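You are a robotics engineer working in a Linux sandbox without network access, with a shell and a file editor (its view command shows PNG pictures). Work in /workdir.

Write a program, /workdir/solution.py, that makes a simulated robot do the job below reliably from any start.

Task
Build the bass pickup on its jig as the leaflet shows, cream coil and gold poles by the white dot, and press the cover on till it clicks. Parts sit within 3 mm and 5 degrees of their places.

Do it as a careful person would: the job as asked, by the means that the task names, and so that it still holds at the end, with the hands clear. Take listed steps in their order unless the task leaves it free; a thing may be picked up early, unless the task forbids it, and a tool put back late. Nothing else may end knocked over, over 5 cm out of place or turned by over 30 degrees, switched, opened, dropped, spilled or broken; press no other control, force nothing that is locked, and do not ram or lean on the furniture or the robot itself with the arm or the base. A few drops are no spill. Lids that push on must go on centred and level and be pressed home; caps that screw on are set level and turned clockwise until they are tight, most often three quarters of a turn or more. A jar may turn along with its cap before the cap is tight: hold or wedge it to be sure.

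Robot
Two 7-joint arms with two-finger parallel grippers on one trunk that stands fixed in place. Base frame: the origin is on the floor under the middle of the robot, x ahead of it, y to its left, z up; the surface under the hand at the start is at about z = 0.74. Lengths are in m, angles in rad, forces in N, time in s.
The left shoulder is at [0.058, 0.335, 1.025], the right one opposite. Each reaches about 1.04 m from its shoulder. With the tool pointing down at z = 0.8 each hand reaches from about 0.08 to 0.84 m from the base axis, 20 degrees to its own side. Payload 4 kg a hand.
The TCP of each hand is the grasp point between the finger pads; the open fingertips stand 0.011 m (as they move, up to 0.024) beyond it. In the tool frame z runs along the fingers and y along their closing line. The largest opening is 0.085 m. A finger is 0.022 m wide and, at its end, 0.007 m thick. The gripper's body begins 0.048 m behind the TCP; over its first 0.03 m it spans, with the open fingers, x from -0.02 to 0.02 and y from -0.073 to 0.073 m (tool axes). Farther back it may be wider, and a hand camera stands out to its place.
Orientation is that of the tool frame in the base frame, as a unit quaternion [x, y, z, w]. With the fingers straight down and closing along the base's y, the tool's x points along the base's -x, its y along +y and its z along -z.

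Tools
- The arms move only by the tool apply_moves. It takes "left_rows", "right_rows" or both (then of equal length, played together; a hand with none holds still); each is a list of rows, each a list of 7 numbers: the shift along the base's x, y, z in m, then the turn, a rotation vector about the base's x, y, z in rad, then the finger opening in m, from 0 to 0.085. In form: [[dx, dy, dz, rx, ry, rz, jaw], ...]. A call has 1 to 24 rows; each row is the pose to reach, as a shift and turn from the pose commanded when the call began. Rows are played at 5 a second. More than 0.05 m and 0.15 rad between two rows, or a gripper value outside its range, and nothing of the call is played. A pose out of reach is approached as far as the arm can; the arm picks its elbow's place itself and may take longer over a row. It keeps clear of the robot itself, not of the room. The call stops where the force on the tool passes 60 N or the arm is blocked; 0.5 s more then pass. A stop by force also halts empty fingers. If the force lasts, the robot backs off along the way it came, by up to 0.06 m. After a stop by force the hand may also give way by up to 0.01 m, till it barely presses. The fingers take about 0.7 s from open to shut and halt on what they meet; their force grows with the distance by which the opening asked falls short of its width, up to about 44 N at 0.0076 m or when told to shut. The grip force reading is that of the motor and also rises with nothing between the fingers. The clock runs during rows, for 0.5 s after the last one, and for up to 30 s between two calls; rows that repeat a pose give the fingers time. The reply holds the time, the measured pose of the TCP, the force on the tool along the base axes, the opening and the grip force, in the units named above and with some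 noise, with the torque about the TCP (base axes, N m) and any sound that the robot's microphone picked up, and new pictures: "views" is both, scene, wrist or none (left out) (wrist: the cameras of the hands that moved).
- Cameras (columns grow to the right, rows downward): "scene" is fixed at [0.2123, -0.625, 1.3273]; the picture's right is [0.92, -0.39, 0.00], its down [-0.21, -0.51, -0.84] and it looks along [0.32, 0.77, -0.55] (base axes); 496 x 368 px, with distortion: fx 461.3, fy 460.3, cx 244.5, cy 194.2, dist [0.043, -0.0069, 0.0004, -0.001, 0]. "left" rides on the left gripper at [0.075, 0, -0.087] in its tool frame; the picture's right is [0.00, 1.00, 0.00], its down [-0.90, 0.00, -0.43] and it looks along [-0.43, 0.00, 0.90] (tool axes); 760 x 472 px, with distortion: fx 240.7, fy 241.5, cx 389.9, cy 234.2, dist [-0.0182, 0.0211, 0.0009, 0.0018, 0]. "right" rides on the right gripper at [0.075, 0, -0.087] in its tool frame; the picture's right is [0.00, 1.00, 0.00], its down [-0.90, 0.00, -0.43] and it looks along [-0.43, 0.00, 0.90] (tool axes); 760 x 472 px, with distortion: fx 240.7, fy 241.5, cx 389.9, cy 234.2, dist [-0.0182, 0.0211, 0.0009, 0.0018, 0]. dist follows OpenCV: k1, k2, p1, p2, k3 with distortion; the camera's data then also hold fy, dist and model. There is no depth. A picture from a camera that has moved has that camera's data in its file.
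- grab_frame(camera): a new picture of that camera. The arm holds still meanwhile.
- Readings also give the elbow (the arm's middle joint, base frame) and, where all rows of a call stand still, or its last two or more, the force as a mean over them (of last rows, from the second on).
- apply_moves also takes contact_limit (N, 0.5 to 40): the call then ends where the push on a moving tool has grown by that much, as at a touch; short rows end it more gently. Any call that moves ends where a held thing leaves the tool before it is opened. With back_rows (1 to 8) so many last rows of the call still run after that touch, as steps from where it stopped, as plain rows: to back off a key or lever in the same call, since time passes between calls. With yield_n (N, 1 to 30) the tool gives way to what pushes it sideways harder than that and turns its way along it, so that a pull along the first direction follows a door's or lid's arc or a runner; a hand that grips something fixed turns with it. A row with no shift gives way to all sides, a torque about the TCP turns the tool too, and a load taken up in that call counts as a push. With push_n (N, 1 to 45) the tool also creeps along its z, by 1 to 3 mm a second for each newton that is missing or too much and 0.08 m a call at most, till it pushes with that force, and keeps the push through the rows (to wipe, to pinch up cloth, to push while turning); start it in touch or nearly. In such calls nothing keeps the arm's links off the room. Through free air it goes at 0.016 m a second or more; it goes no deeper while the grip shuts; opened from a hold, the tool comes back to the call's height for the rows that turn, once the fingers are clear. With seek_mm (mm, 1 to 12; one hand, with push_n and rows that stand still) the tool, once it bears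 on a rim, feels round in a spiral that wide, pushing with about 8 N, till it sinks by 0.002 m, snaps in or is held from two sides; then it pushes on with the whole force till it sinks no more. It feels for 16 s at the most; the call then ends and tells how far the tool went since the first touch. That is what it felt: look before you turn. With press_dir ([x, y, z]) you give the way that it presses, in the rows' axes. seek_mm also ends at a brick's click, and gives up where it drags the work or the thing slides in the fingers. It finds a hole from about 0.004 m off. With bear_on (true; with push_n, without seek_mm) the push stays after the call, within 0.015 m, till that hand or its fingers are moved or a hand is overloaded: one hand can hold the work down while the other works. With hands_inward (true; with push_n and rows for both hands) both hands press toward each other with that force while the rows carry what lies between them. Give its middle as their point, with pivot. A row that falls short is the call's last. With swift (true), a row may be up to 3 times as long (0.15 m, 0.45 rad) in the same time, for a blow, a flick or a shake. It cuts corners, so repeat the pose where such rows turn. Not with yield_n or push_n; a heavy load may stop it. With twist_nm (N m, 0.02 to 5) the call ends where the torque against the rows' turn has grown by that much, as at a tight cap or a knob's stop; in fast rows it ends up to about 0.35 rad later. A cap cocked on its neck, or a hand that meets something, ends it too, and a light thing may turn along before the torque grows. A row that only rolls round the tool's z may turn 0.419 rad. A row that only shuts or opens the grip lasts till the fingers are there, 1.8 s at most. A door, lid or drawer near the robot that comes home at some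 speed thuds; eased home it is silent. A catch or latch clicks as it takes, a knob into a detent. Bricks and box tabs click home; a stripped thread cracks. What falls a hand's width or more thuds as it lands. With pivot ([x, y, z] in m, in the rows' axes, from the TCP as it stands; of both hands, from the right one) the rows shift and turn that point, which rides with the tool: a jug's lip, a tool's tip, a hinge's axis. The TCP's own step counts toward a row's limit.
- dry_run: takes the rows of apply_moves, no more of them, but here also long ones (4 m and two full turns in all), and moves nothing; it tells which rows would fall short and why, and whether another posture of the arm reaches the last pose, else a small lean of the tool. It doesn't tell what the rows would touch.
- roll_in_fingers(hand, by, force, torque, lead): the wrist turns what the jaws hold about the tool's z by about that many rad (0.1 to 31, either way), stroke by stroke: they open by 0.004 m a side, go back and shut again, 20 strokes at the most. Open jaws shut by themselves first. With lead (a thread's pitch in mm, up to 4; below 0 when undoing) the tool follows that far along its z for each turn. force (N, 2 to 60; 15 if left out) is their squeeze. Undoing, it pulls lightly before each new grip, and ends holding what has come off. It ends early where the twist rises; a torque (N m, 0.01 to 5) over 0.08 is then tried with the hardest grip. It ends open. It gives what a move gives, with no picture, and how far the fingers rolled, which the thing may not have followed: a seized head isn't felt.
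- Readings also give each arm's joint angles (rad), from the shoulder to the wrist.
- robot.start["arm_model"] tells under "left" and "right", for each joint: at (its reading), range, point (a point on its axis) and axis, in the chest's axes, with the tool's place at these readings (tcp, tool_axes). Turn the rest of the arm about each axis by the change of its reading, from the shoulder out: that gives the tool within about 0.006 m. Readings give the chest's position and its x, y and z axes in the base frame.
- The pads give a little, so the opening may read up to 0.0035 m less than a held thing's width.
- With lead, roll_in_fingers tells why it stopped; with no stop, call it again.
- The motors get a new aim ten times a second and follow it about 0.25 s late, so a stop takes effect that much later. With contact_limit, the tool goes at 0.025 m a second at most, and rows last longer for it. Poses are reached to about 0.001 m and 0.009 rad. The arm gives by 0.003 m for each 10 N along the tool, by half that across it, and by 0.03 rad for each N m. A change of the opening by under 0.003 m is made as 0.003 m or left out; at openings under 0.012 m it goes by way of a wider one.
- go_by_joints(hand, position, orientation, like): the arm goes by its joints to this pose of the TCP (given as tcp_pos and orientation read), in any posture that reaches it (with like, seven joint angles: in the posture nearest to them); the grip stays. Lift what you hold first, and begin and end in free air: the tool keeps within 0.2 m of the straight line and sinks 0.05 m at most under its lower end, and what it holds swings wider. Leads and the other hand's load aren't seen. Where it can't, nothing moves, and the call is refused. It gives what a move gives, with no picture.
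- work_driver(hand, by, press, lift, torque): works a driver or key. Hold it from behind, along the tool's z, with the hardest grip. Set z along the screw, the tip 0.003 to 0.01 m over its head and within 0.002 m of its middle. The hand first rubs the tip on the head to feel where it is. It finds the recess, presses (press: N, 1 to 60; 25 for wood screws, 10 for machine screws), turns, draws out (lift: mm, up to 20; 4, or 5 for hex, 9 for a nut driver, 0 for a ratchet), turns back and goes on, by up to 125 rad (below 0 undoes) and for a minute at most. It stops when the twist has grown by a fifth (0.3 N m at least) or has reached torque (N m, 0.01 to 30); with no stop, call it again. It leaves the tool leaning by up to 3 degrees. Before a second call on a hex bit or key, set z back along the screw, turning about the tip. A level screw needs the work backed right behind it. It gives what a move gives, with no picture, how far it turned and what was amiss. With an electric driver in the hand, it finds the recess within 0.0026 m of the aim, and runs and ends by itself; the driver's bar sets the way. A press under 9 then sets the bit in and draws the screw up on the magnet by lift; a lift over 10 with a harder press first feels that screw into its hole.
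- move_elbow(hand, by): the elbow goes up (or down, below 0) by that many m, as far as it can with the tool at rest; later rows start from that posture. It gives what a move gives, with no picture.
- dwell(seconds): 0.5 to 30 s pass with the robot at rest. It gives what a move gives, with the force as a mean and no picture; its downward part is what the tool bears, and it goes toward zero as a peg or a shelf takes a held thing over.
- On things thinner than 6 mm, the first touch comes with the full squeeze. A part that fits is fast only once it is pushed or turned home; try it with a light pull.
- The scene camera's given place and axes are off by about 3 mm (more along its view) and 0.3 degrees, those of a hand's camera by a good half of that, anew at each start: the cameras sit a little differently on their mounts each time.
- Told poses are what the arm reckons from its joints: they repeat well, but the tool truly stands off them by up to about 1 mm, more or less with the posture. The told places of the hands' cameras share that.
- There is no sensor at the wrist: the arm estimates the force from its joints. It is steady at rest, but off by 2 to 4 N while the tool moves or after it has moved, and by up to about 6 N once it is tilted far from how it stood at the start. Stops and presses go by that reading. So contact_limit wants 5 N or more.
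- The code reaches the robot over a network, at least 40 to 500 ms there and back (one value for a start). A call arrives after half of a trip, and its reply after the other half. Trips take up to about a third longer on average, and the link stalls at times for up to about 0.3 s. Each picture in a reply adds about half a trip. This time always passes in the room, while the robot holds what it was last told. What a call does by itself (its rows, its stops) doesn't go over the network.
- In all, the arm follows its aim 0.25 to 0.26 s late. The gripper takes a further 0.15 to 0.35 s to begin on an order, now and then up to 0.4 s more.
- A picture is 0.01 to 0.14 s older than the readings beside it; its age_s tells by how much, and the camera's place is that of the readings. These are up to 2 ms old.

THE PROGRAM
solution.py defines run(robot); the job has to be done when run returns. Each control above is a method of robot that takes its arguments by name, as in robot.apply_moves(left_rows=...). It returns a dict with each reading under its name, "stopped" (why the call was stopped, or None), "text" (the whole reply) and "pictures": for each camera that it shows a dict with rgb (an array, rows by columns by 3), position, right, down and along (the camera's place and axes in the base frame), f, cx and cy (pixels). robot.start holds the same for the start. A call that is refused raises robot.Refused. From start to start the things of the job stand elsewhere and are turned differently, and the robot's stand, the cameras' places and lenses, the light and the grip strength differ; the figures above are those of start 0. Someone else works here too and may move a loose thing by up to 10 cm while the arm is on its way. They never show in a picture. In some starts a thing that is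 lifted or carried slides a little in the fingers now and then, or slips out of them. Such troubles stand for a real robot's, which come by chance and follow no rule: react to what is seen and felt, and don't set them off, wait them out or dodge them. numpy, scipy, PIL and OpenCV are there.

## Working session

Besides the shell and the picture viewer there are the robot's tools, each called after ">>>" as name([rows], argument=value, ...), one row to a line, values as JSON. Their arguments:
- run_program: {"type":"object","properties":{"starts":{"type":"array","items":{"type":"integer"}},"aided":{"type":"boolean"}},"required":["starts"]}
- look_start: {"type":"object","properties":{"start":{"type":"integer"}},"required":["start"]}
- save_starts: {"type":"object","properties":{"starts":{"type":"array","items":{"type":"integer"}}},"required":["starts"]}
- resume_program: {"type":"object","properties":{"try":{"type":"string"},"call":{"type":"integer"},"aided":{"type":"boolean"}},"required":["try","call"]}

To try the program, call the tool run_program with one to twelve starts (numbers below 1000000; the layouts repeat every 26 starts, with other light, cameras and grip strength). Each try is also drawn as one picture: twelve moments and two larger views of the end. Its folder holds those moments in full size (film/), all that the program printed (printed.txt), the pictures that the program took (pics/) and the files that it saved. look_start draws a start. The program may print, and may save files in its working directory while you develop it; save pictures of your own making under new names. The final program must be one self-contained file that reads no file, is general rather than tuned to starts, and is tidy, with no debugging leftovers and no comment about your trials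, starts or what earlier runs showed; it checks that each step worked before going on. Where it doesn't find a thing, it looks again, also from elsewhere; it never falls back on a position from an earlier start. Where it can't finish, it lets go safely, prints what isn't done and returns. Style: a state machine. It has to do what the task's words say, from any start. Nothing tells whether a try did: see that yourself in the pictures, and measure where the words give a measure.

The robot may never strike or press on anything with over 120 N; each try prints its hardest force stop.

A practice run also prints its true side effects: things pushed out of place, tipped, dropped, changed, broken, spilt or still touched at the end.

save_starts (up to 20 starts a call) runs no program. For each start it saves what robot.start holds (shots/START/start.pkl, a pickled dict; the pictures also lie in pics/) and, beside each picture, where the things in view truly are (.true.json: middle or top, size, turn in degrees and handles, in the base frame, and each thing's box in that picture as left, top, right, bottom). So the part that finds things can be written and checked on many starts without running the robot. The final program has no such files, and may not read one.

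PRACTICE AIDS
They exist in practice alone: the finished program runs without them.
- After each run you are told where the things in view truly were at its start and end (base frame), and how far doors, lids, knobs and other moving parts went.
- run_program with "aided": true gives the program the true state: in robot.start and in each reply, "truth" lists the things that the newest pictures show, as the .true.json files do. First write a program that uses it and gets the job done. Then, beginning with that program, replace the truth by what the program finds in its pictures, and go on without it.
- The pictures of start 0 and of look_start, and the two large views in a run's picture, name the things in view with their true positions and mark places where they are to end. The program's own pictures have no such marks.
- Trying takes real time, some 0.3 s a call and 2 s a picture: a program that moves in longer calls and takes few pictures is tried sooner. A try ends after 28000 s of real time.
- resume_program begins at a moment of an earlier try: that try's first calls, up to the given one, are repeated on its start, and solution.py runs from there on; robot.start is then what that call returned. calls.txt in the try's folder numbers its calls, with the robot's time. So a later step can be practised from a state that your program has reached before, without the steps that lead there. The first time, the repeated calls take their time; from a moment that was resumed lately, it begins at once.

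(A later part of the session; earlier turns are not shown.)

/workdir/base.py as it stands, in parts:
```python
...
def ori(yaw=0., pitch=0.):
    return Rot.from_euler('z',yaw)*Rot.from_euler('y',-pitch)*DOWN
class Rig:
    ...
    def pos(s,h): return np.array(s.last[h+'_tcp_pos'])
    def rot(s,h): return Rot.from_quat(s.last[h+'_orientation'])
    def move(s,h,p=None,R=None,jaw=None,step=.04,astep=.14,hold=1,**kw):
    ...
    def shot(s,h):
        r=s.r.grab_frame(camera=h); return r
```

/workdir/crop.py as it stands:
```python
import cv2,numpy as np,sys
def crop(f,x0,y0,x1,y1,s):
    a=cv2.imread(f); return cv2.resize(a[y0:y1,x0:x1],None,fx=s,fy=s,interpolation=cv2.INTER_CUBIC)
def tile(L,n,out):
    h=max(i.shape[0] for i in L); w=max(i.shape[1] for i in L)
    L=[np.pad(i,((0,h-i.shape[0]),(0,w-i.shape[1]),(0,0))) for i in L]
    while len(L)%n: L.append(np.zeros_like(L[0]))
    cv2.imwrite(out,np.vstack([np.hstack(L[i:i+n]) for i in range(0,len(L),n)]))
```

View /workdir/v/a.png

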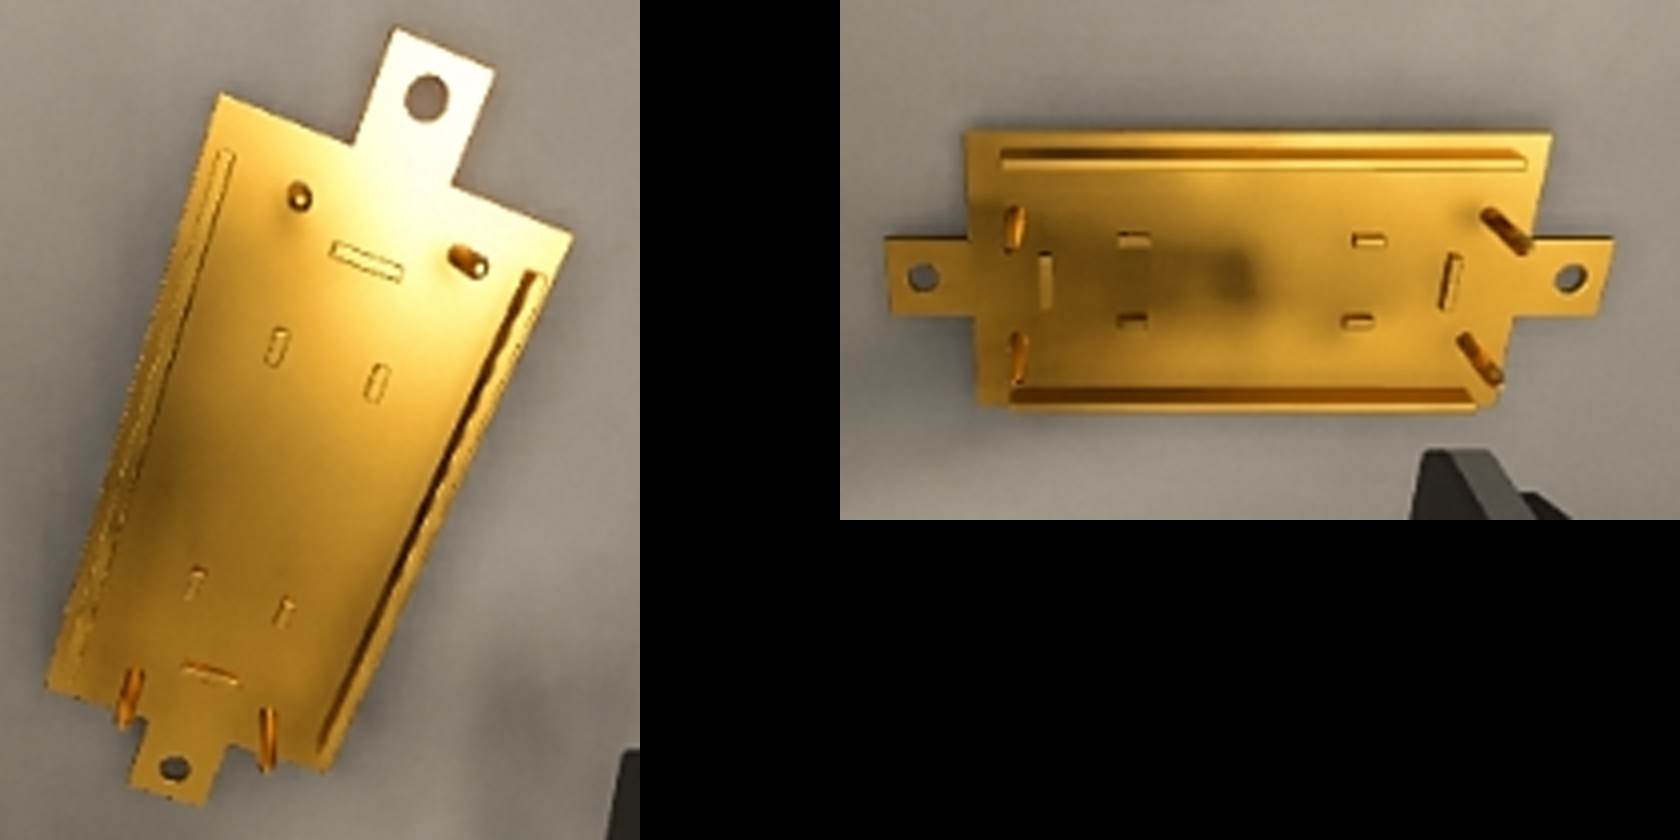

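```bash
cd /workdir; cat > cam.py <<'E'
import numpy as np, cv2, json
class Cam:
    def __init__(s,d,rgb=None):
        s.p=np.array(d['position'],float)
        M=np.array([d['right'],d['down'],d['along']],float); U,_,Vt=np.linalg.svd(M); s.R=U@Vt
        s.f=np.array([d['f'],d.get('fy',d['f'])]); s.c=np.array([d['cx'],d['cy']]); s.k=np.array(d.get('dist',[0]*5),float)
        s.rgb=d['rgb'] if rgb is None else rgb
    def proj(s,P):
        q=(np.asarray(P,float)-s.p)@s.R.T; x=q[...,0]/q[...,2]; y=q[...,1]/q[...,2]; r=x*x+y*y
        k1,k2,p1,p2,k3=s.k; a=1+r*(k1+r*(k2+r*k3))
        return np.stack([x*a+2*p1*x*y+p2*(r+2*x*x),y*a+p1*(r+2*y*y)+2*p2*x*y],-1)*s.f+s.c
    def ray(s,uv):
        K=np.array([[s.f[0],0,s.c[0]],[0,s.f[1],s.c[1]],[0,0,1]])
        n=cv2.undistortPointsIter(np.array(uv,float).reshape(-1,1,2),K,s.k,None,None,(3,50,1e-9)).reshape(-1,2)
        return np.c_[n,np.ones(len(n))]@s.R
    def onz(s,uv,z):
        d=s.ray(uv); return s.p+d*((z-s.p[2])/d[:,2])[:,None]
    def ortho(s,c,yaw,z,hx,hy,res):
        u=np.arange(-hx,hx+1e-9,res); v=np.arange(hy,-hy-1e-9,-res); U,V=np.meshgrid(u,v)
        P=np.stack([c[0]+U*np.cos(yaw)-V*np.sin(yaw),c[1]+U*np.sin(yaw)+V*np.cos(yaw),0*U+z],-1)
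        m=s.proj(P).astype(np.float32); return cv2.remap(s.rgb,m[...,0],m[...,1],cv2.INTER_CUBIC)
def load(f):
    return Cam(json.load(open(f+'.json')),cv2.imread(f+'.png')[...,::-1].copy())
def grid(im,hx,hy,res,step=.005):
    im=im.copy()
    for a in np.arange(-int(hx/step),int(hx/step)+1):
        x=int(round((a*step+hx)/res)); cv2.line(im,(x,0),(x,8),(0,255,255),1); 
        if a%2==0: cv2.putText(im,str(int(round(a*step*1000))),(x-8,20),0,.35,(0,255,255))
    for a in np.arange(-int(hy/step),int(hy/step)+1):
        y=int(round((hy-a*step)/res)); cv2.line(im,(0,y),(8,y),(0,255,255),1)
        if a%2==0: cv2.putText(im,str(int(round(a*step*1000))),(10,y+3),0,.35,(0,255,255))
    return im
E
cat base.py > solution.py; cat >> solution.py <<'E'
def view(g,h,target,yaw,pitch,dist,off=0.0):
    """camera looks at target; off: angle (deg) of target above the optical axis in picture"""
    R=ori(np.radians(yaw),np.radians(pitch))
    a=np.radians(25.5-off)
    d=R.apply([-np.sin(a),0,np.cos(a)])
    p=np.array(target)-d*dist-R.apply([0.075,0,-0.087])
    up=max(g.pos(h)[2],p[2],0.86)
    g.move(h,[*g.pos(h)[:2],up],hold=0)
    g.move(h,[*p[:2],up],R,hold=0)
    g.move(h,p,R); g.shot(h)
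def run(robot):
    g=Rig(robot)
    g.move('right',[0.45,-0.40,1.06])
    h='left'
    pl=[0.43,0.239,0.745]
    for yaw in (-20,-65,-110,25,70):
        view(g,h,pl,yaw,0,0.125,25)
    view(g,h,pl,-20,30,0.115,15)
    view(g,h,pl,-110,30,0.115,15)
    view(g,h,pl,-110,55,0.10,25)
    view(g,h,pl,-20,55,0.12,25)
    co=[0.607,0.268,0.75]
    for yaw in (0,-45,-93):
        view(g,h,co,yaw,0,0.115,25)
    view(g,h,co,-93,30,0.11,15)
    view(g,h,co,-93,55,0.10,25)
    jg=[0.573,0.03,0.76]
    for yaw in (0,-45,-90):
        view(g,h,jg,yaw,0,0.125,25)
    view(g,h,jg,0,30,0.12,15)
    view(g,h,jg,0,55,0.12,25)
    view(g,h,[0.404,0.07,0.745],0,0,0.125,25)
    view(g,h,[0.464,0.068,0.75],0,45,0.10,25)
    g.move(h,[0.45,0.1,0.95],ori())
    g.move(h,[0.45,0.4,1.0],ori())
    h='right'
    cv=[0.71,-0.058,0.755]
    for yaw in (0,45,88):
        view(g,h,cv,yaw,0,0.125,25)
    view(g,h,cv,60,40,0.12,25)
    for yaw in (0,45,90):
        view(g,h,jg,yaw,0,0.125,25)
    view(g,h,[0.573,-0.13,0.755],0,0,0.125,25)
    view(g,h,[0.573,-0.13,0.755],90,0,0.125,25)
    g.move(h,[0.5,-0.2,0.95],ori())
E
```

```text
(no output)
```

>>> run_program(starts=[0])

```text
start 0: the program ran to its end; ended at 135 s after 124 calls; force stops 0; side effects: none; picture: runs/005_start0/film.png
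truly, at the start (base frame, m): brass base plate middle [0.43, 0.239, 0.749], turned 160.0 degrees; ferrite bar middle [0.404, 0.07, 0.743], turned 92.0 degrees; cream coil middle [0.607, 0.268, 0.746], turned 177.0 degrees; black coil middle [0.713, 0.117, 0.746], turned 52.0 degrees; gold pole piece middle [0.686, -0.168, 0.751], turned -69.0 degrees; gold pole piece middle [0.398, -0.053, 0.751], turned 13.0 degrees; gold pole piece middle [0.526, 0.172, 0.751], turned -147.0 degrees; gold pole piece middle [0.492, 0.006, 0.751], turned -131.0 degrees; silver pole piece middle [0.645, 0.078, 0.751], turned -160.0 degrees; silver pole piece middle [0.52, -0.202, 0.751], turned -104.0 degrees; silver pole piece middle [0.47, -0.202, 0.751], turned 155.0 degrees; silver pole piece middle [0.464, 0.068, 0.751], turned 156.0 degrees; pickup cover middle [0.71, -0.058, 0.751], turned 178.0 degrees; pole holder middle [0.573, -0.13, 0.747], turned 0.0 degrees
truly, at the end (base frame, m): brass base plate middle [0.43, 0.239, 0.749], turned 160.0 degrees; ferrite bar middle [0.404, 0.07, 0.743], turned 92.0 degrees; cream coil middle [0.607, 0.268, 0.746], turned 177.0 degrees; black coil middle [0.713, 0.117, 0.746], turned 52.0 degrees; gold pole piece middle [0.686, -0.168, 0.751], turned -69.0 degrees; gold pole piece middle [0.398, -0.053, 0.751], turned 13.0 degrees; gold pole piece middle [0.526, 0.172, 0.751], turned -147.0 degrees; gold pole piece middle [0.492, 0.006, 0.751], turned -131.0 degrees; silver pole piece middle [0.645, 0.078, 0.751], turned -160.0 degrees; silver pole piece middle [0.52, -0.202, 0.751], turned -104.0 degrees; silver pole piece middle [0.47, -0.202, 0.751], turned 155.0 degrees; silver pole piece middle [0.464, 0.068, 0.751], turned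 156.0 degrees; pickup cover middle [0.71, -0.058, 0.751], turned 178.0 degrees; pole holder middle [0.573, -0.13, 0.747], turned 0.0 degrees; switch tip middle [0.521, -0.5, 0.806], turned -90.0 degrees; knurled nut middle [0.521, -0.5, 0.791], turned -90.0 degrees
> [ 0.7314 -0.0934  0.9163] got [ 0.7315 -0.0934  0.9164] ang 0.0 F [-3.0, 1.3, 1.9] w 0.0851 None t 106.0
right -> [0.7126 0.0159 0.9163] got [ 0.728  -0.0824  0.9154] ang 1.2287 F [-3.4, 1.3, 2.0] w 0.0851 None t 107.8
right -> [0.7126 0.0159 0.793 ] got [ 0.7275 -0.0822  0.9136] ang 1.2208 F [-2.2, 1.7, 1.4] w 0.0851 None t 108.8
right -> [ 0.7275 -0.0822  0.9136] got [ 0.7276 -0.0821  0.914 ] ang 0.0 F [-2.1, 1.6, 1.4] w 0.0851 None t 109.7
right -> [ 0.7277 -0.0273  0.9136] got [ 0.728  -0.0379  0.9133] ang 0.183 F [-1.7, -0.4, 1.9] w 0.0851 None t 112.4
right -> [ 0.7277 -0.0273  0.8278] got [ 0.7281 -0.0391  0.9084] ang 0.1773 F [-2.1, 0.7, 1.6] w 0.0851 None t 113.2
right -> [ 0.7281 -0.0391  0.9084] got [ 0.728  -0.0387  0.9089] ang 0.002 F [-2.4, 0.9, 1.5] w 0.0851 None t 114.0
right -> [0.6469 0.03   0.9084] got [0.6475 0.0297 0.9075] ang 0.0057 F [-2.2, 1.5, -1.2] w 0.0851 None t 116.2
right -> [0.6469 0.03   0.798 ] got [0.6465 0.0303 0.7984] ang 0.0028 F [-1.8, 0.8, 1.0] w 0.0851 None t 117.5
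right -> [0.6465 0.0303 0.86  ] got [0.6463 0.0306 0.8603] ang 0.002 F [-3.7, 0.5, -2.1] w 0.0851 None t 118.6
right -> [0.6253 0.0823 0.86  ] got [0.6262 0.0821 0.8602] ang 0.0067 F [-2.0, 0.8, 1.0] w 0.0851 None t 120.3
right -> [0.6253 0.0823 0.798 ] got [0.6239 0.0831 0.7979] ang 0.006 F [-2.2, 1.6, 0.4] w 0.0851 None t 121.5
right -> [0.6239 0.0831 0.86  ] got [0.6237 0.0828 0.8594] ang 0.0028 F [-1.4, 0.8, -0.9] w 0.0851 None t 122.7
right -> [0.573  0.1039 0.86  ] got [0.6159 0.0845 0.8589] ang 0.6793 F [-1.8, 1.6, -1.7] w 0.0851 None t 123.7
right -> [0.573  0.1039 0.798 ] got [0.6137 0.0848 0.8582] ang 0.6616 F [-2.5, 0.6, -1.9] w 0.0851 None t 124.4
right -> [0.6137 0.0848 0.86  ] got [0.6136 0.0847 0.8597] ang 0.0039 F [-2.3, -0.1, -1.3] w 0.0851 None t 125.4
right -> [ 0.6469 -0.13    0.86  ] got [ 0.6469 -0.1302  0.8602] ang 0.0072 F [-1.2, 1.3, 0.6] w 0.0851 None t 127.4
right -> [ 0.6469 -0.13    0.793 ] got [ 0.6471 -0.1294  0.7928] ang 0.0104 F [-1.8, 1.8, 0.9] w 0.0851 None t 128.7
right -> [ 0.6471 -0.1294  0.86  ] got [ 0.6472 -0.1298  0.8603] ang 0.002 F [-1.6, 0.4, -1.4] w 0.0851 None t 129.7
right -> [ 0.573  -0.0561  0.86  ] got [ 0.5967 -0.0788  0.8598] ang 0.4913 F [-2.7, 1.1, 1.2] w 0.0851 None t 132.1
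right -> [ 0.573  -0.0561  0.793 ] got [ 0.5962 -0.0806  0.8582] ang 0.4941 F [-1.9, -0.1, 2.2] w 0.0851 None t 132.8
right -> [ 0.5  -0.2   0.95] got [ 0.4994 -0.1991  0.9498] ang 0.0075 F [-3.6, 1.3, 1.9] w 0.0851 None t 135.3
```

```bash
cd /workdir; grep -v "ang 0.00" runs/005_start0/printed.txt | cut -c1-120 | head -30; ls runs/005_start0/pics/*.png | xargs -n1 basename | tr '\n' ' '; python3 -c "
from crop import *
import glob
F=sorted(glob.glob('runs/005_start0/pics/*.png'))[3:]
tile([crop(f,190,20,590,300,1) for f in F[:20]],4,'v/a.png')
"
```

```text
left -> [0.4839 0.2481 1.0652] got [0.4839 0.2482 1.0652] ang 0.0 F [-0.4, 1.4, 0.5] w 0.0851 None t 3.3
left -> [0.4047 0.1695 0.86  ] got [0.4215 0.1696 0.8599] ang 0.2769 F [-0.6, 0.7, 1.0] w 0.0851 None t 14.2
left -> [0.4047 0.1695 0.783 ] got [0.4195 0.1689 0.856 ] ang 0.2656 F [-0.2, 0.7, 0.1] w 0.0851 None t 14.9
left -> [0.4552 0.3083 0.86  ] got [0.4554 0.3086 0.8603] ang 0.0 F [0.5, 0.9, -1.3] w 0.0851 None t 25.7
left -> [0.4612 0.227  0.86  ] got [0.4618 0.227  0.8607] ang 0.0 F [-0.7, 0.0, 1.4] w 0.0851 None t 31.0
left -> [0.4445 0.2337 0.86  ] got [0.438  0.2266 0.8597] ang 0.5247 F [-1.0, -1.8, 1.4] w 0.0851 None t 45.6
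left -> [0.4445 0.2337 0.8245] got [0.4395 0.2268 0.8594] ang 0.5267 F [-1.2, -0.7, 1.4] w 0.0851 None t 46.4
left -> [0.4395 0.2268 0.86  ] got [0.4394 0.2267 0.8595] ang 0.0 F [-1.2, -0.7, 1.4] w 0.0851 None t 47.2
left -> [0.6593 0.2157 0.86  ] got [0.6593 0.2172 0.8599] ang 0.0193 F [1.2, 0.3, 0.9] w 0.0851 None t 55.6
left -> [0.6031 0.1941 0.86  ] got [0.6581 0.2168 0.8408] ang 0.8417 F [1.1, 1.5, 1.0] w 0.0851 None t 59.8
left -> [0.6031 0.1941 0.778 ] got [0.6583 0.217  0.8407] ang 0.8417 F [1.1, 1.5, 1.0] w 0.0851 None t 60.5
left -> [0.6051 0.231  0.86  ] got [0.6571 0.2187 0.8517] ang 0.9829 F [0.2, 0.3, 1.7] w 0.0851 None t 62.1
left -> [0.6051 0.231  0.7958] got [0.6564 0.2193 0.8513] ang 0.9807 F [-0.2, 1.0, 1.6] w 0.0851 None t 62.9
left -> [0.6053 0.2362 0.86  ] got [0.6561 0.2194 0.8605] ang 1.2514 F [-0.4, 1.1, 0.6] w 0.0851 None t 64.7
left -> [0.6053 0.2362 0.8182] got [0.6557 0.2192 0.8594] ang 1.2452 F [1.6, 0.6, -0.3] w 0.0851 None t 65.4
left -> [0.6557 0.2192 0.86  ] got [0.6555 0.2192 0.8608] ang 0.0 F [2.3, 1.3, -0.1] w 0.0851 None t 66.4
left -> [0.6462 0.0293 0.86  ] got [0.6465 0.0297 0.8612] ang 0.0 F [2.2, 1.6, -0.1] w 0.0851 None t 70.4
left -> [ 0.6249 -0.0225  0.86  ] got [ 0.6252 -0.0222  0.8608] ang 0.0 F [0.2, 0.9, 0.4] w 0.0851 None t 74.5
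left -> [ 0.573  -0.0439  0.86  ] got [ 0.6109 -0.0284  0.8608] ang 0.5764 F [1.0, 0.3, 0.0] w 0.0851 None t 75.5
left -> [ 0.573  -0.0439  0.798 ] got [ 0.6103 -0.0281  0.8589] ang 0.5692 F [-1.3, 0.0, 0.0] w 0.0851 None t 76.3
left -> [ 0.6103 -0.0281  0.86  ] got [ 0.61   -0.0284  0.8602] ang 0.0 F [-1.3, 0.8, 0.3] w 0.0851 None t 77.1
left -> [0.5889 0.0295 0.86  ] got [0.5889 0.0299 0.8596] ang 0.0 F [-1.4, 1.9, 1.2] w 0.0851 None t 84.7
right -> [ 0.4498 -0.3997  1.0606] got [ 0.4498 -0.3997  1.0606] ang 0.0 F [-2.8, 1.1, 0.9] w 0.0851 None t 97.7
right -> [ 0.7623 -0.0057  0.9413] got [ 0.7274 -0.1103  0.9415] ang 0.7515 F [-1.0, -0.1, 2.0] w 0.0851 None t 104.1
right -> [ 0.7623 -0.0057  0.793 ] got [ 0.7314 -0.0934  0.9163] ang 0.6275 F [-3.0, 1.3, 1.9] w 0.0851 None t 105.1
right -> [ 0.7314 -0.0934  0.9163] got [ 0.7315 -0.0934  0.9164] ang 0.0 F [-3.0, 1.3, 1.9] w 0.0851 None t 106.0
right -> [0.7126 0.0159 0.9163] got [ 0.728  -0.0824  0.9154] ang 1.2287 F [-3.4, 1.3, 2.0] w 0.0851 None t 107.8
right -> [0.7126 0.0159 0.793 ] got [ 0.7275 -0.0822  0.9136] ang 1.2208 F [-2.2, 1.7, 1.4] w 0.0851 None t 108.8
right -> [ 0.7275 -0.0822  0.9136] got [ 0.7276 -0.0821  0.914 ] ang 0.0 F [-2.1, 1.6, 1.4] w 0.0851 None t 109.7
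right -> [ 0.7277 -0.0273  0.9136] got [ 0.728  -0.0379  0.9133] ang 0.183 F [-1.7, -0.4, 1.9] w 0.0851 None t 112.4
000_left.png 000_right.png 000_scene.png 006_left.png 010_left.png 015_left.png 020_left.png 025_left.png 030_left.png 035_left.png 039_left.png 044_left.png 049_left.png 054_left.png 059_left.png 063_left.png 068_left.png 072_left.png 077_left.png 082_left.png 086_left.png 091_left.png 096_left.png 101_left.png 109_right.png 113_right.png 118_right.png 122_right.png 127_right.png 131_right.png 136_right.png 140_right.png 145_right.png 
```

View /workdir/v/a.png

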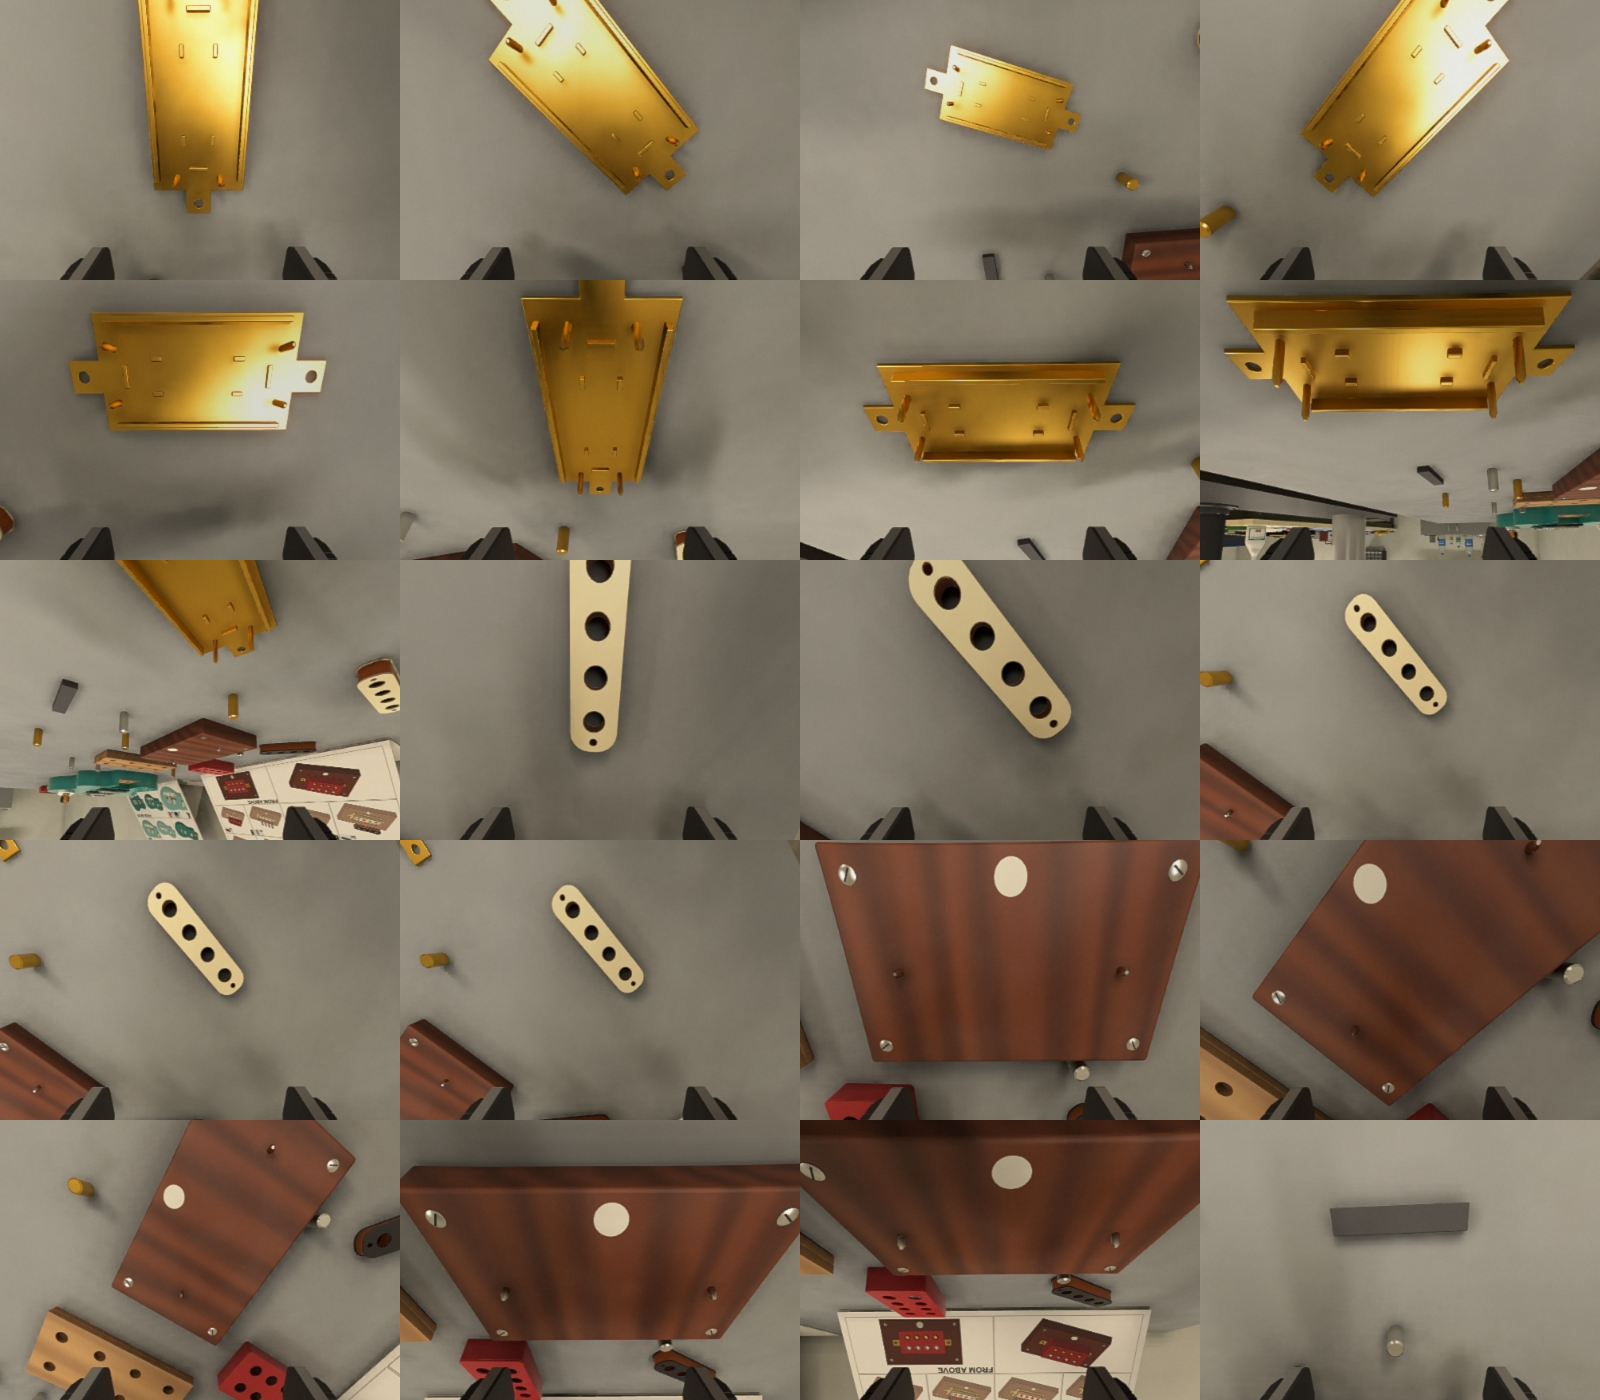

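```bash
cd /workdir; python3 -c "
from crop import *
from cam import *
P='runs/005_start0/pics/'
L=[]
for n,z in (('025',0.7415),('039',0.7415)):
    c=load(P+n+'_left'); L.append(grid(c.ortho([0.43,0.239],np.radians(160),z,.07,.035,.0001)[...,::-1],.07,.035,.0001))
tile(L,1,'v/a.png')
"
```

```text
(no output)
```

View /workdir/v/a.png

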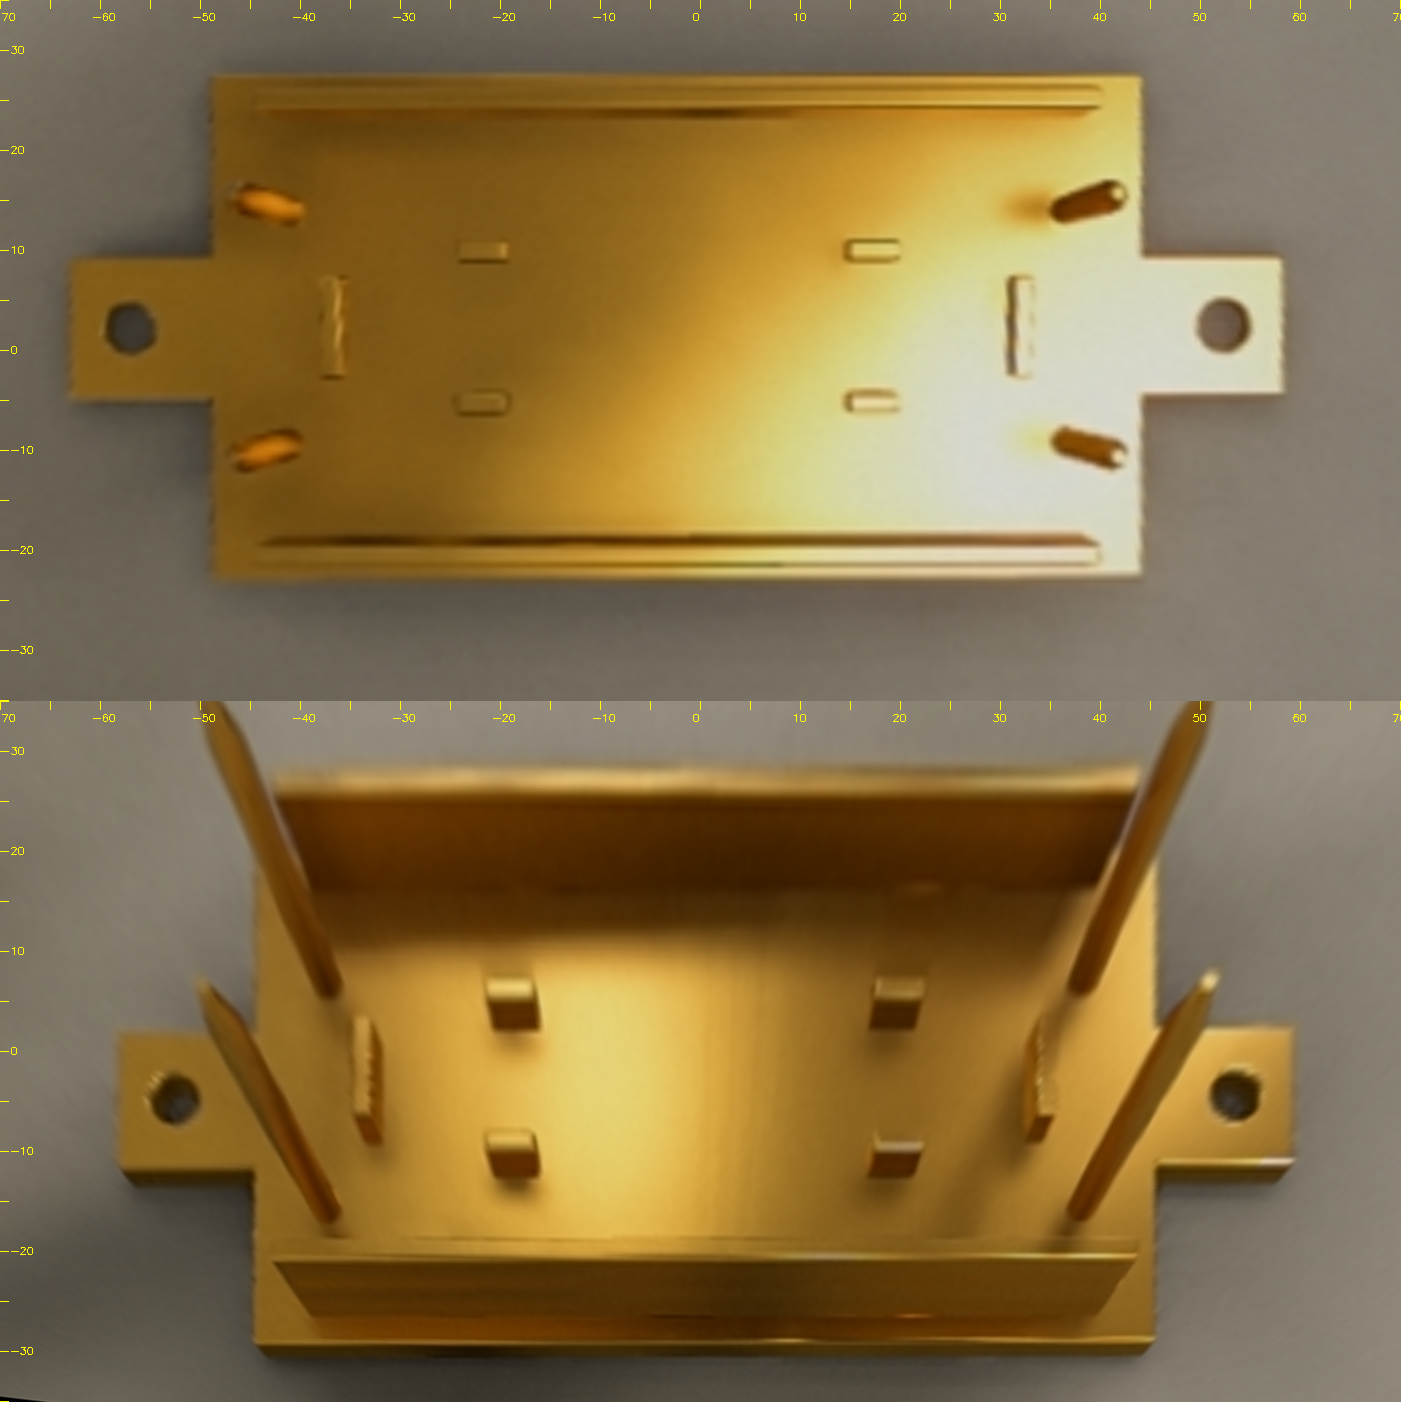

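```bash
cd /workdir; cat > fit0.py <<'E'
import numpy as np, cv2
from scipy.spatial.transform import Rotation as Rot
from scipy.optimize import least_squares
from cam import *
def seg(a,b,n):
    a=np.array(a,float);b=np.array(b,float); t=(np.arange(n)+1.)/(n+1)
    return np.c_[a+(b-a)*t[:,None],np.tile((b-a)/np.linalg.norm(b-a),(n,1))]
def circ(c,r,n=24,a0=0,a1=2*np.pi):
    a=a0+(a1-a0)*(np.arange(n)+.5)/n
    return np.c_[c[0]+r*np.cos(a),c[1]+r*np.sin(a),0*a+c[2],-np.sin(a),np.cos(a),0*a]
def poly(pts,z,ns):
    return np.vstack([seg([*pts[i],z],[*pts[(i+1)%len(pts)],z],ns[i]) for i in range(len(pts))])
def find(cam,W,T,r):
    uv=cam.proj(W); t=cam.proj(W+T*1e-4)-uv; t/=np.linalg.norm(t,axis=1)[:,None]; n=np.c_[-t[:,1],t[:,0]]
    s=np.arange(-r-.5,r+.51,.25)
    m=(uv[:,None]+n[:,None]*s[None,:,None]).astype(np.float32)
    im=cam.rgb.astype(np.float32)
    pr=cv2.remap(im,m[...,0],m[...,1],cv2.INTER_CUBIC)
    g=np.linalg.norm(pr[:,4:]-pr[:,:-4],axis=2); s=s[2:-2]
    k=np.clip(g.argmax(1),1,len(s)-2); i=np.arange(len(k))
    a,b,c=g[i,k-1],g[i,k],g[i,k+1]; d=np.clip(.5*(a-c)/np.minimum(a-2*b+c,-1e-6),-1,1)
    ok=(b>12)&(uv[:,0]>r+2)&(uv[:,0]<758-r)&(uv[:,1]>r+2)&(uv[:,1]<270)
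    return uv+n*(s[k]+d*.25)[:,None],n,ok*1.
def draw(cam,W,col=(0,255,0),s=3,im=None):
    if im is None: im=cv2.resize(cam.rgb[...,::-1],None,fx=s,fy=s,interpolation=cv2.INTER_CUBIC)
    for u in cam.proj(W): cv2.circle(im,(int((u[0]+.5)*s*16-8),int((u[1]+.5)*s*16-8)),14,col,-1,cv2.LINE_AA,4)
    return im
E
cat > t1.py <<'E'
from fit0 import *
from crop import tile
P='runs/005_start0/pics/'
L=[]
for n in ('068_left','072_left','127_right','131_right'):
    c=load(P+n); L.append(grid(c.ortho([0.573,0.03],np.radians(90),0.76,.085,.065,.00022)[...,::-1],.085,.065,.00022))
tile(L,2,'v/a.png')
E
python3 t1.py
```

```text
(no output)
```

View /workdir/v/a.png

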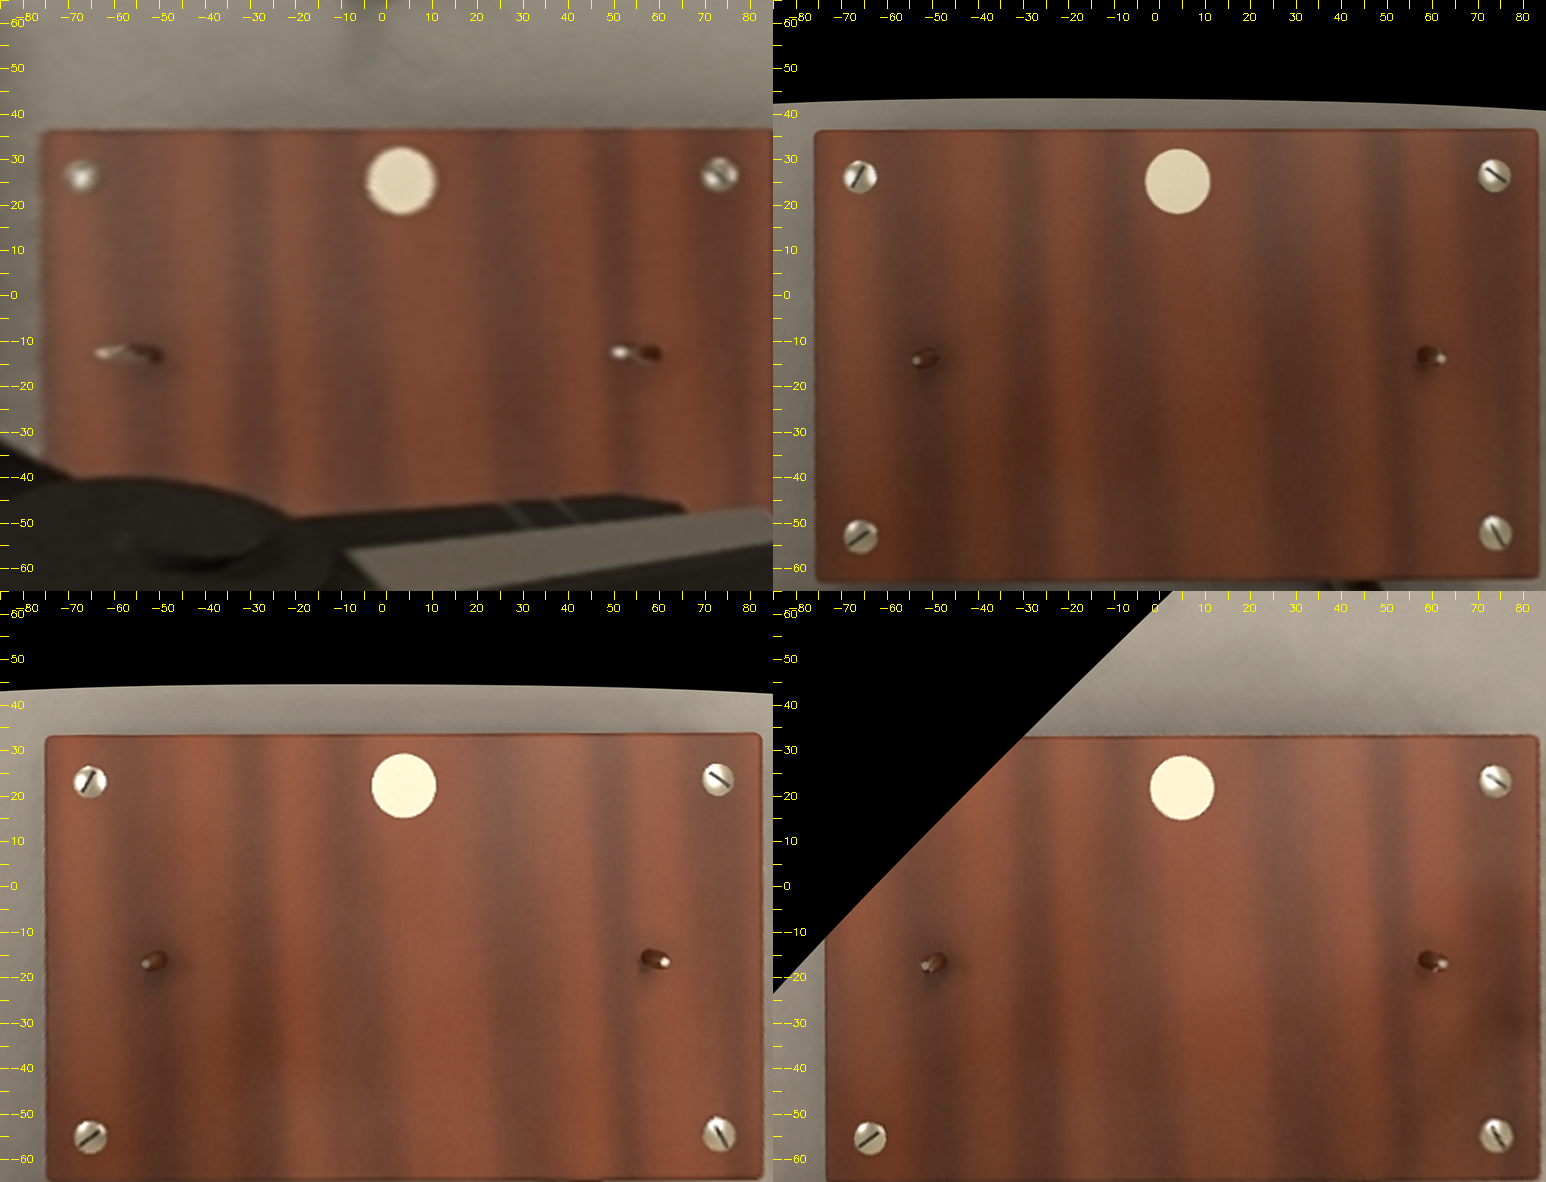

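```bash
cd /workdir; cat base.py > solution.py; cat >> solution.py <<'E'
def run(robot):
    g=Rig(robot)
    g.move('right',[0.45,-0.40,1.06])
    h='left'
    r=robot.dry_run(left_rows=[[0.1,-0.2,-0.2,0,0,0,0.05],[0.1,-0.2,-0.2,0,0,-1.5,0.05],[0.5,-0.2,-0.2,0,0,0,0.05]]); print(r)
    r=robot.dry_run(left_rows=[[0.1,-0.2,-0.2,0,0,0,0.05],[0.1,-0.2,-0.2,0,0,1.5,0.05]]); print(r)
    g.move(h,[0.587,0.034,0.82],ori(np.pi/2))
    print(g.last['text'])
    def rel(d,n=1,hold=0,**kw):
        p0,R0=g.pos(h),g.rot(h); t0=g.last['time']
        rows=[[*map(float,np.array(d)*k/n),0.085] for k in range(1,n+1)]; rows+=[rows[-1]]*hold
        g.last=robot.apply_moves(left_rows=rows,**kw)
        print('cmd',np.round(np.array(d)*1000,2),'got',np.round((g.pos(h)-p0)*1000,2),np.round((g.rot(h)*R0.inv()).as_rotvec()*1000,1),'abs',np.round((g.pos(h)-[0.587,0.034,0.82])*1000,1),np.round((g.rot(h)*ori(np.pi/2).inv()).as_rotvec()*1000,0),g.last['left_ft_force'],round(g.last['time']-t0,2))
    for k in range(3): rel([0,0,0,0,0,0])
    for k in range(5): rel([.0003,0,0,0,0,0])
    for k in range(5): rel([-.0003,0,0,0,0,0])
    for k in range(4): rel([0,.0005,0,0,0,0])
    for k in range(4): rel([0,-.0005,0,0,0,0])
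    for k in range(3): rel([0,0,0,0,0,.004])
    for k in range(3): rel([0,0,0,0,0,-.004])
    for k in range(4): rel([0,0,-.005,0,0,0],2)
    rel([0,0,.02,0,0,0],2); rel([0,0,-.02,0,0,0],2,3);rel([0,0,.02,0,0,0],2,3); rel([0,0,-.02,0,0,0],8,contact_limit=8)
    rel([0,0,.02,0,0,0],2)
    g.move(h,[0.35,0.30,0.82],ori(0))
    for w in (0.085,0.06,0.04,0.02,0.01,0.0):
        g.move(h,jaw=w,hold=3); g.shot(h)
    g.move(h,[0.35,0.30,0.742+.03],ori(0))
    for w in (0.0,0.022,0.05,0.085):
        g.move(h,[0.35,0.30,0.742+.03],ori(0),jaw=w,hold=3)
        g.move(h,[0.35,0.30,0.742],ori(0),step=.0015,contact_limit=6); print(g.last['text'][:300])
        r=robot.dwell(seconds=.5); print(r['left_tcp_pos'],r['left_ft_force'])
        g.move(h,[0.35,0.30,0.742+.03],ori(0))
    
E
```

```text
(no output)
```

>>> run_program(starts=[0], aided=true)

```text
start 0: the program ran to its end; ended at 76 s after 70 calls; force stops 0; side effects: none; picture: runs/006_start0/film.png
truly, at the start (base frame, m): brass base plate middle [0.43, 0.239, 0.749], turned 160.0 degrees; ferrite bar middle [0.404, 0.07, 0.743], turned 92.0 degrees; cream coil middle [0.607, 0.268, 0.746], turned 177.0 degrees; black coil middle [0.713, 0.117, 0.746], turned 52.0 degrees; gold pole piece middle [0.686, -0.168, 0.751], turned -69.0 degrees; gold pole piece middle [0.398, -0.053, 0.751], turned 13.0 degrees; gold pole piece middle [0.526, 0.172, 0.751], turned -147.0 degrees; gold pole piece middle [0.492, 0.006, 0.751], turned -131.0 degrees; silver pole piece middle [0.645, 0.078, 0.751], turned -160.0 degrees; silver pole piece middle [0.52, -0.202, 0.751], turned -104.0 degrees; silver pole piece middle [0.47, -0.202, 0.751], turned 155.0 degrees; silver pole piece middle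 [0.464, 0.068, 0.751], turned 156.0 degrees; pickup cover middle [0.71, -0.058, 0.751], turned 178.0 degrees; pole holder middle [0.573, -0.13, 0.747], turned 0.0 degrees
truly, at the end (base frame, m): brass base plate middle [0.43, 0.239, 0.749], turned 160.0 degrees; ferrite bar middle [0.404, 0.07, 0.743], turned 92.0 degrees; cream coil middle [0.607, 0.268, 0.746], turned 177.0 degrees; black coil middle [0.713, 0.117, 0.746], turned 52.0 degrees; gold pole piece middle [0.686, -0.168, 0.751], turned -69.0 degrees; gold pole piece middle [0.398, -0.053, 0.751], turned 13.0 degrees; gold pole piece middle [0.526, 0.172, 0.751], turned -147.0 degrees; gold pole piece middle [0.492, 0.006, 0.751], turned -131.0 degrees; silver pole piece middle [0.645, 0.078, 0.751], turned -160.0 degrees; silver pole piece middle [0.52, -0.202, 0.751], turned -104.0 degrees; silver pole piece middle [0.47, -0.202, 0.751], turned 155.0 degrees; silver pole piece middle [0.464, 0.068, 0.751], turned 156.0 degrees; pickup cover middle [0.71, -0.058, 0.751], turned 178.0 degrees; switch tip middle [0.521, -0.5, 0.806], turned -90.0 degrees; knurled nut middle [0.521, -0.5, 0.791], turned -90.0 degrees; black knob middle [0.528, -0.549, 0.805], turned -90.0 degrees
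01 0.7722] ang 0.0045 F [1.0, 1.8, -0.7] w 0.0 None t 57.8
left -> [0.35  0.3   0.772] got [0.3501 0.2996 0.7721] ang 0.0045 F [0.0, 1.6, -0.5] w 0.0218 None t 59.2
left -> [0.35  0.3   0.742] got [0.3497 0.2997 0.7641] ang 0.0045 F [-0.7, 0.1, 2.4] w 0.0218 stopped in row 7 (left hand): the force on the tool changed by as much as was asked; the commanded pose now lies on the row's line, as far along as the tool got t 61.2
time: 61.2
left_tcp_pos: [0.3497, 0.2997, 0.7641]
left_orientation: [0.002, 1.0, -0.001, 0.0]
left_ft_force: [-0.7, 0.1, 2.4]
left_ft_torque: [0.05, -0.02, 0.12]
left_width: 0.0218
left_gripper_force: 0.0
left_joint angles: [-0.281, 0.635, -0.511, 2.349, 0.942, 0.365, 2.093]
left_elbow: [0.2959, 0.4
[0.3499, 0.2997, 0.7641] [-0.7, 0.1, 2.1]
left -> [0.35  0.3   0.772] got [0.3499 0.2996 0.7724] ang 0.0045 F [-0.1, 0.4, 1.1] w 0.0218 None t 63.2
left -> [0.35  0.3   0.772] got [0.3502 0.3002 0.7714] ang 0.0045 F [-0.1, 0.9, 0.2] w 0.05 None t 64.6
left -> [0.35  0.3   0.742] got [0.35   0.2997 0.761 ] ang 0.0045 F [0.9, 0.2, 1.5] w 0.05 stopped in row 10 (left hand): the force on the tool changed by as much as was asked; the commanded pose now lies on the row's line, as far along as the tool got t 67.1
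time: 67.1
left_tcp_pos: [0.35, 0.2997, 0.761]
left_orientation: [-0.002, 1.0, -0.001, 0.0]
left_ft_force: [0.9, 0.2, 1.5]
left_ft_torque: [0.0, 0.2, 0.06]
left_width: 0.05
left_gripper_force: 0.1
left_joint angles: [-0.265, 0.641, -0.492, 2.351, 0.958, 0.351, 2.07]
left_elbow: [0.2989, 0.4011, 1.36
[0.35, 0.2998, 0.761] [0.8, 0.3, 1.2]
left -> [0.35  0.3   0.772] got [0.3506 0.3009 0.7722] ang 0.0049 F [0.2, 0.3, 0.6] w 0.05 None t 69.1
left -> [0.35  0.3   0.772] got [0.3497 0.2999 0.7717] ang 0.0098 F [0.6, 1.5, -0.2] w 0.0847 None t 70.5
left -> [0.35  0.3   0.742] got [0.3501 0.3002 0.7512] ang 0.008 F [-0.1, -1.0, 1.6] w 0.0847 stopped in row 16 (left hand): the force on the tool changed by as much as was asked; the commanded pose now lies on the row's line, as far along as the tool got t 74.2
time: 74.2
left_tcp_pos: [0.3501, 0.3002, 0.7512]
left_orientation: [0.0, 1.0, 0.0, -0.004]
left_ft_force: [-0.1, -1.0, 1.6]
left_ft_torque: [0.1, -0.11, 0.18]
left_width: 0.0847
left_gripper_force: 0.1
left_joint angles: [-0.236, 0.667, -0.45, 2.351, 1.0, 0.325, 2.037]
left_elbow: [0.3101, 0.3959, 
[0.3501, 0.3002, 0.7512] [0.0, -1.0, 1.5]
left -> [0.35  0.3   0.772] got [0.3493 0.2999 0.7716] ang 0.0045 F [-0.4, 0.8, 0.3] w 0.0847 None t 76.2
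```

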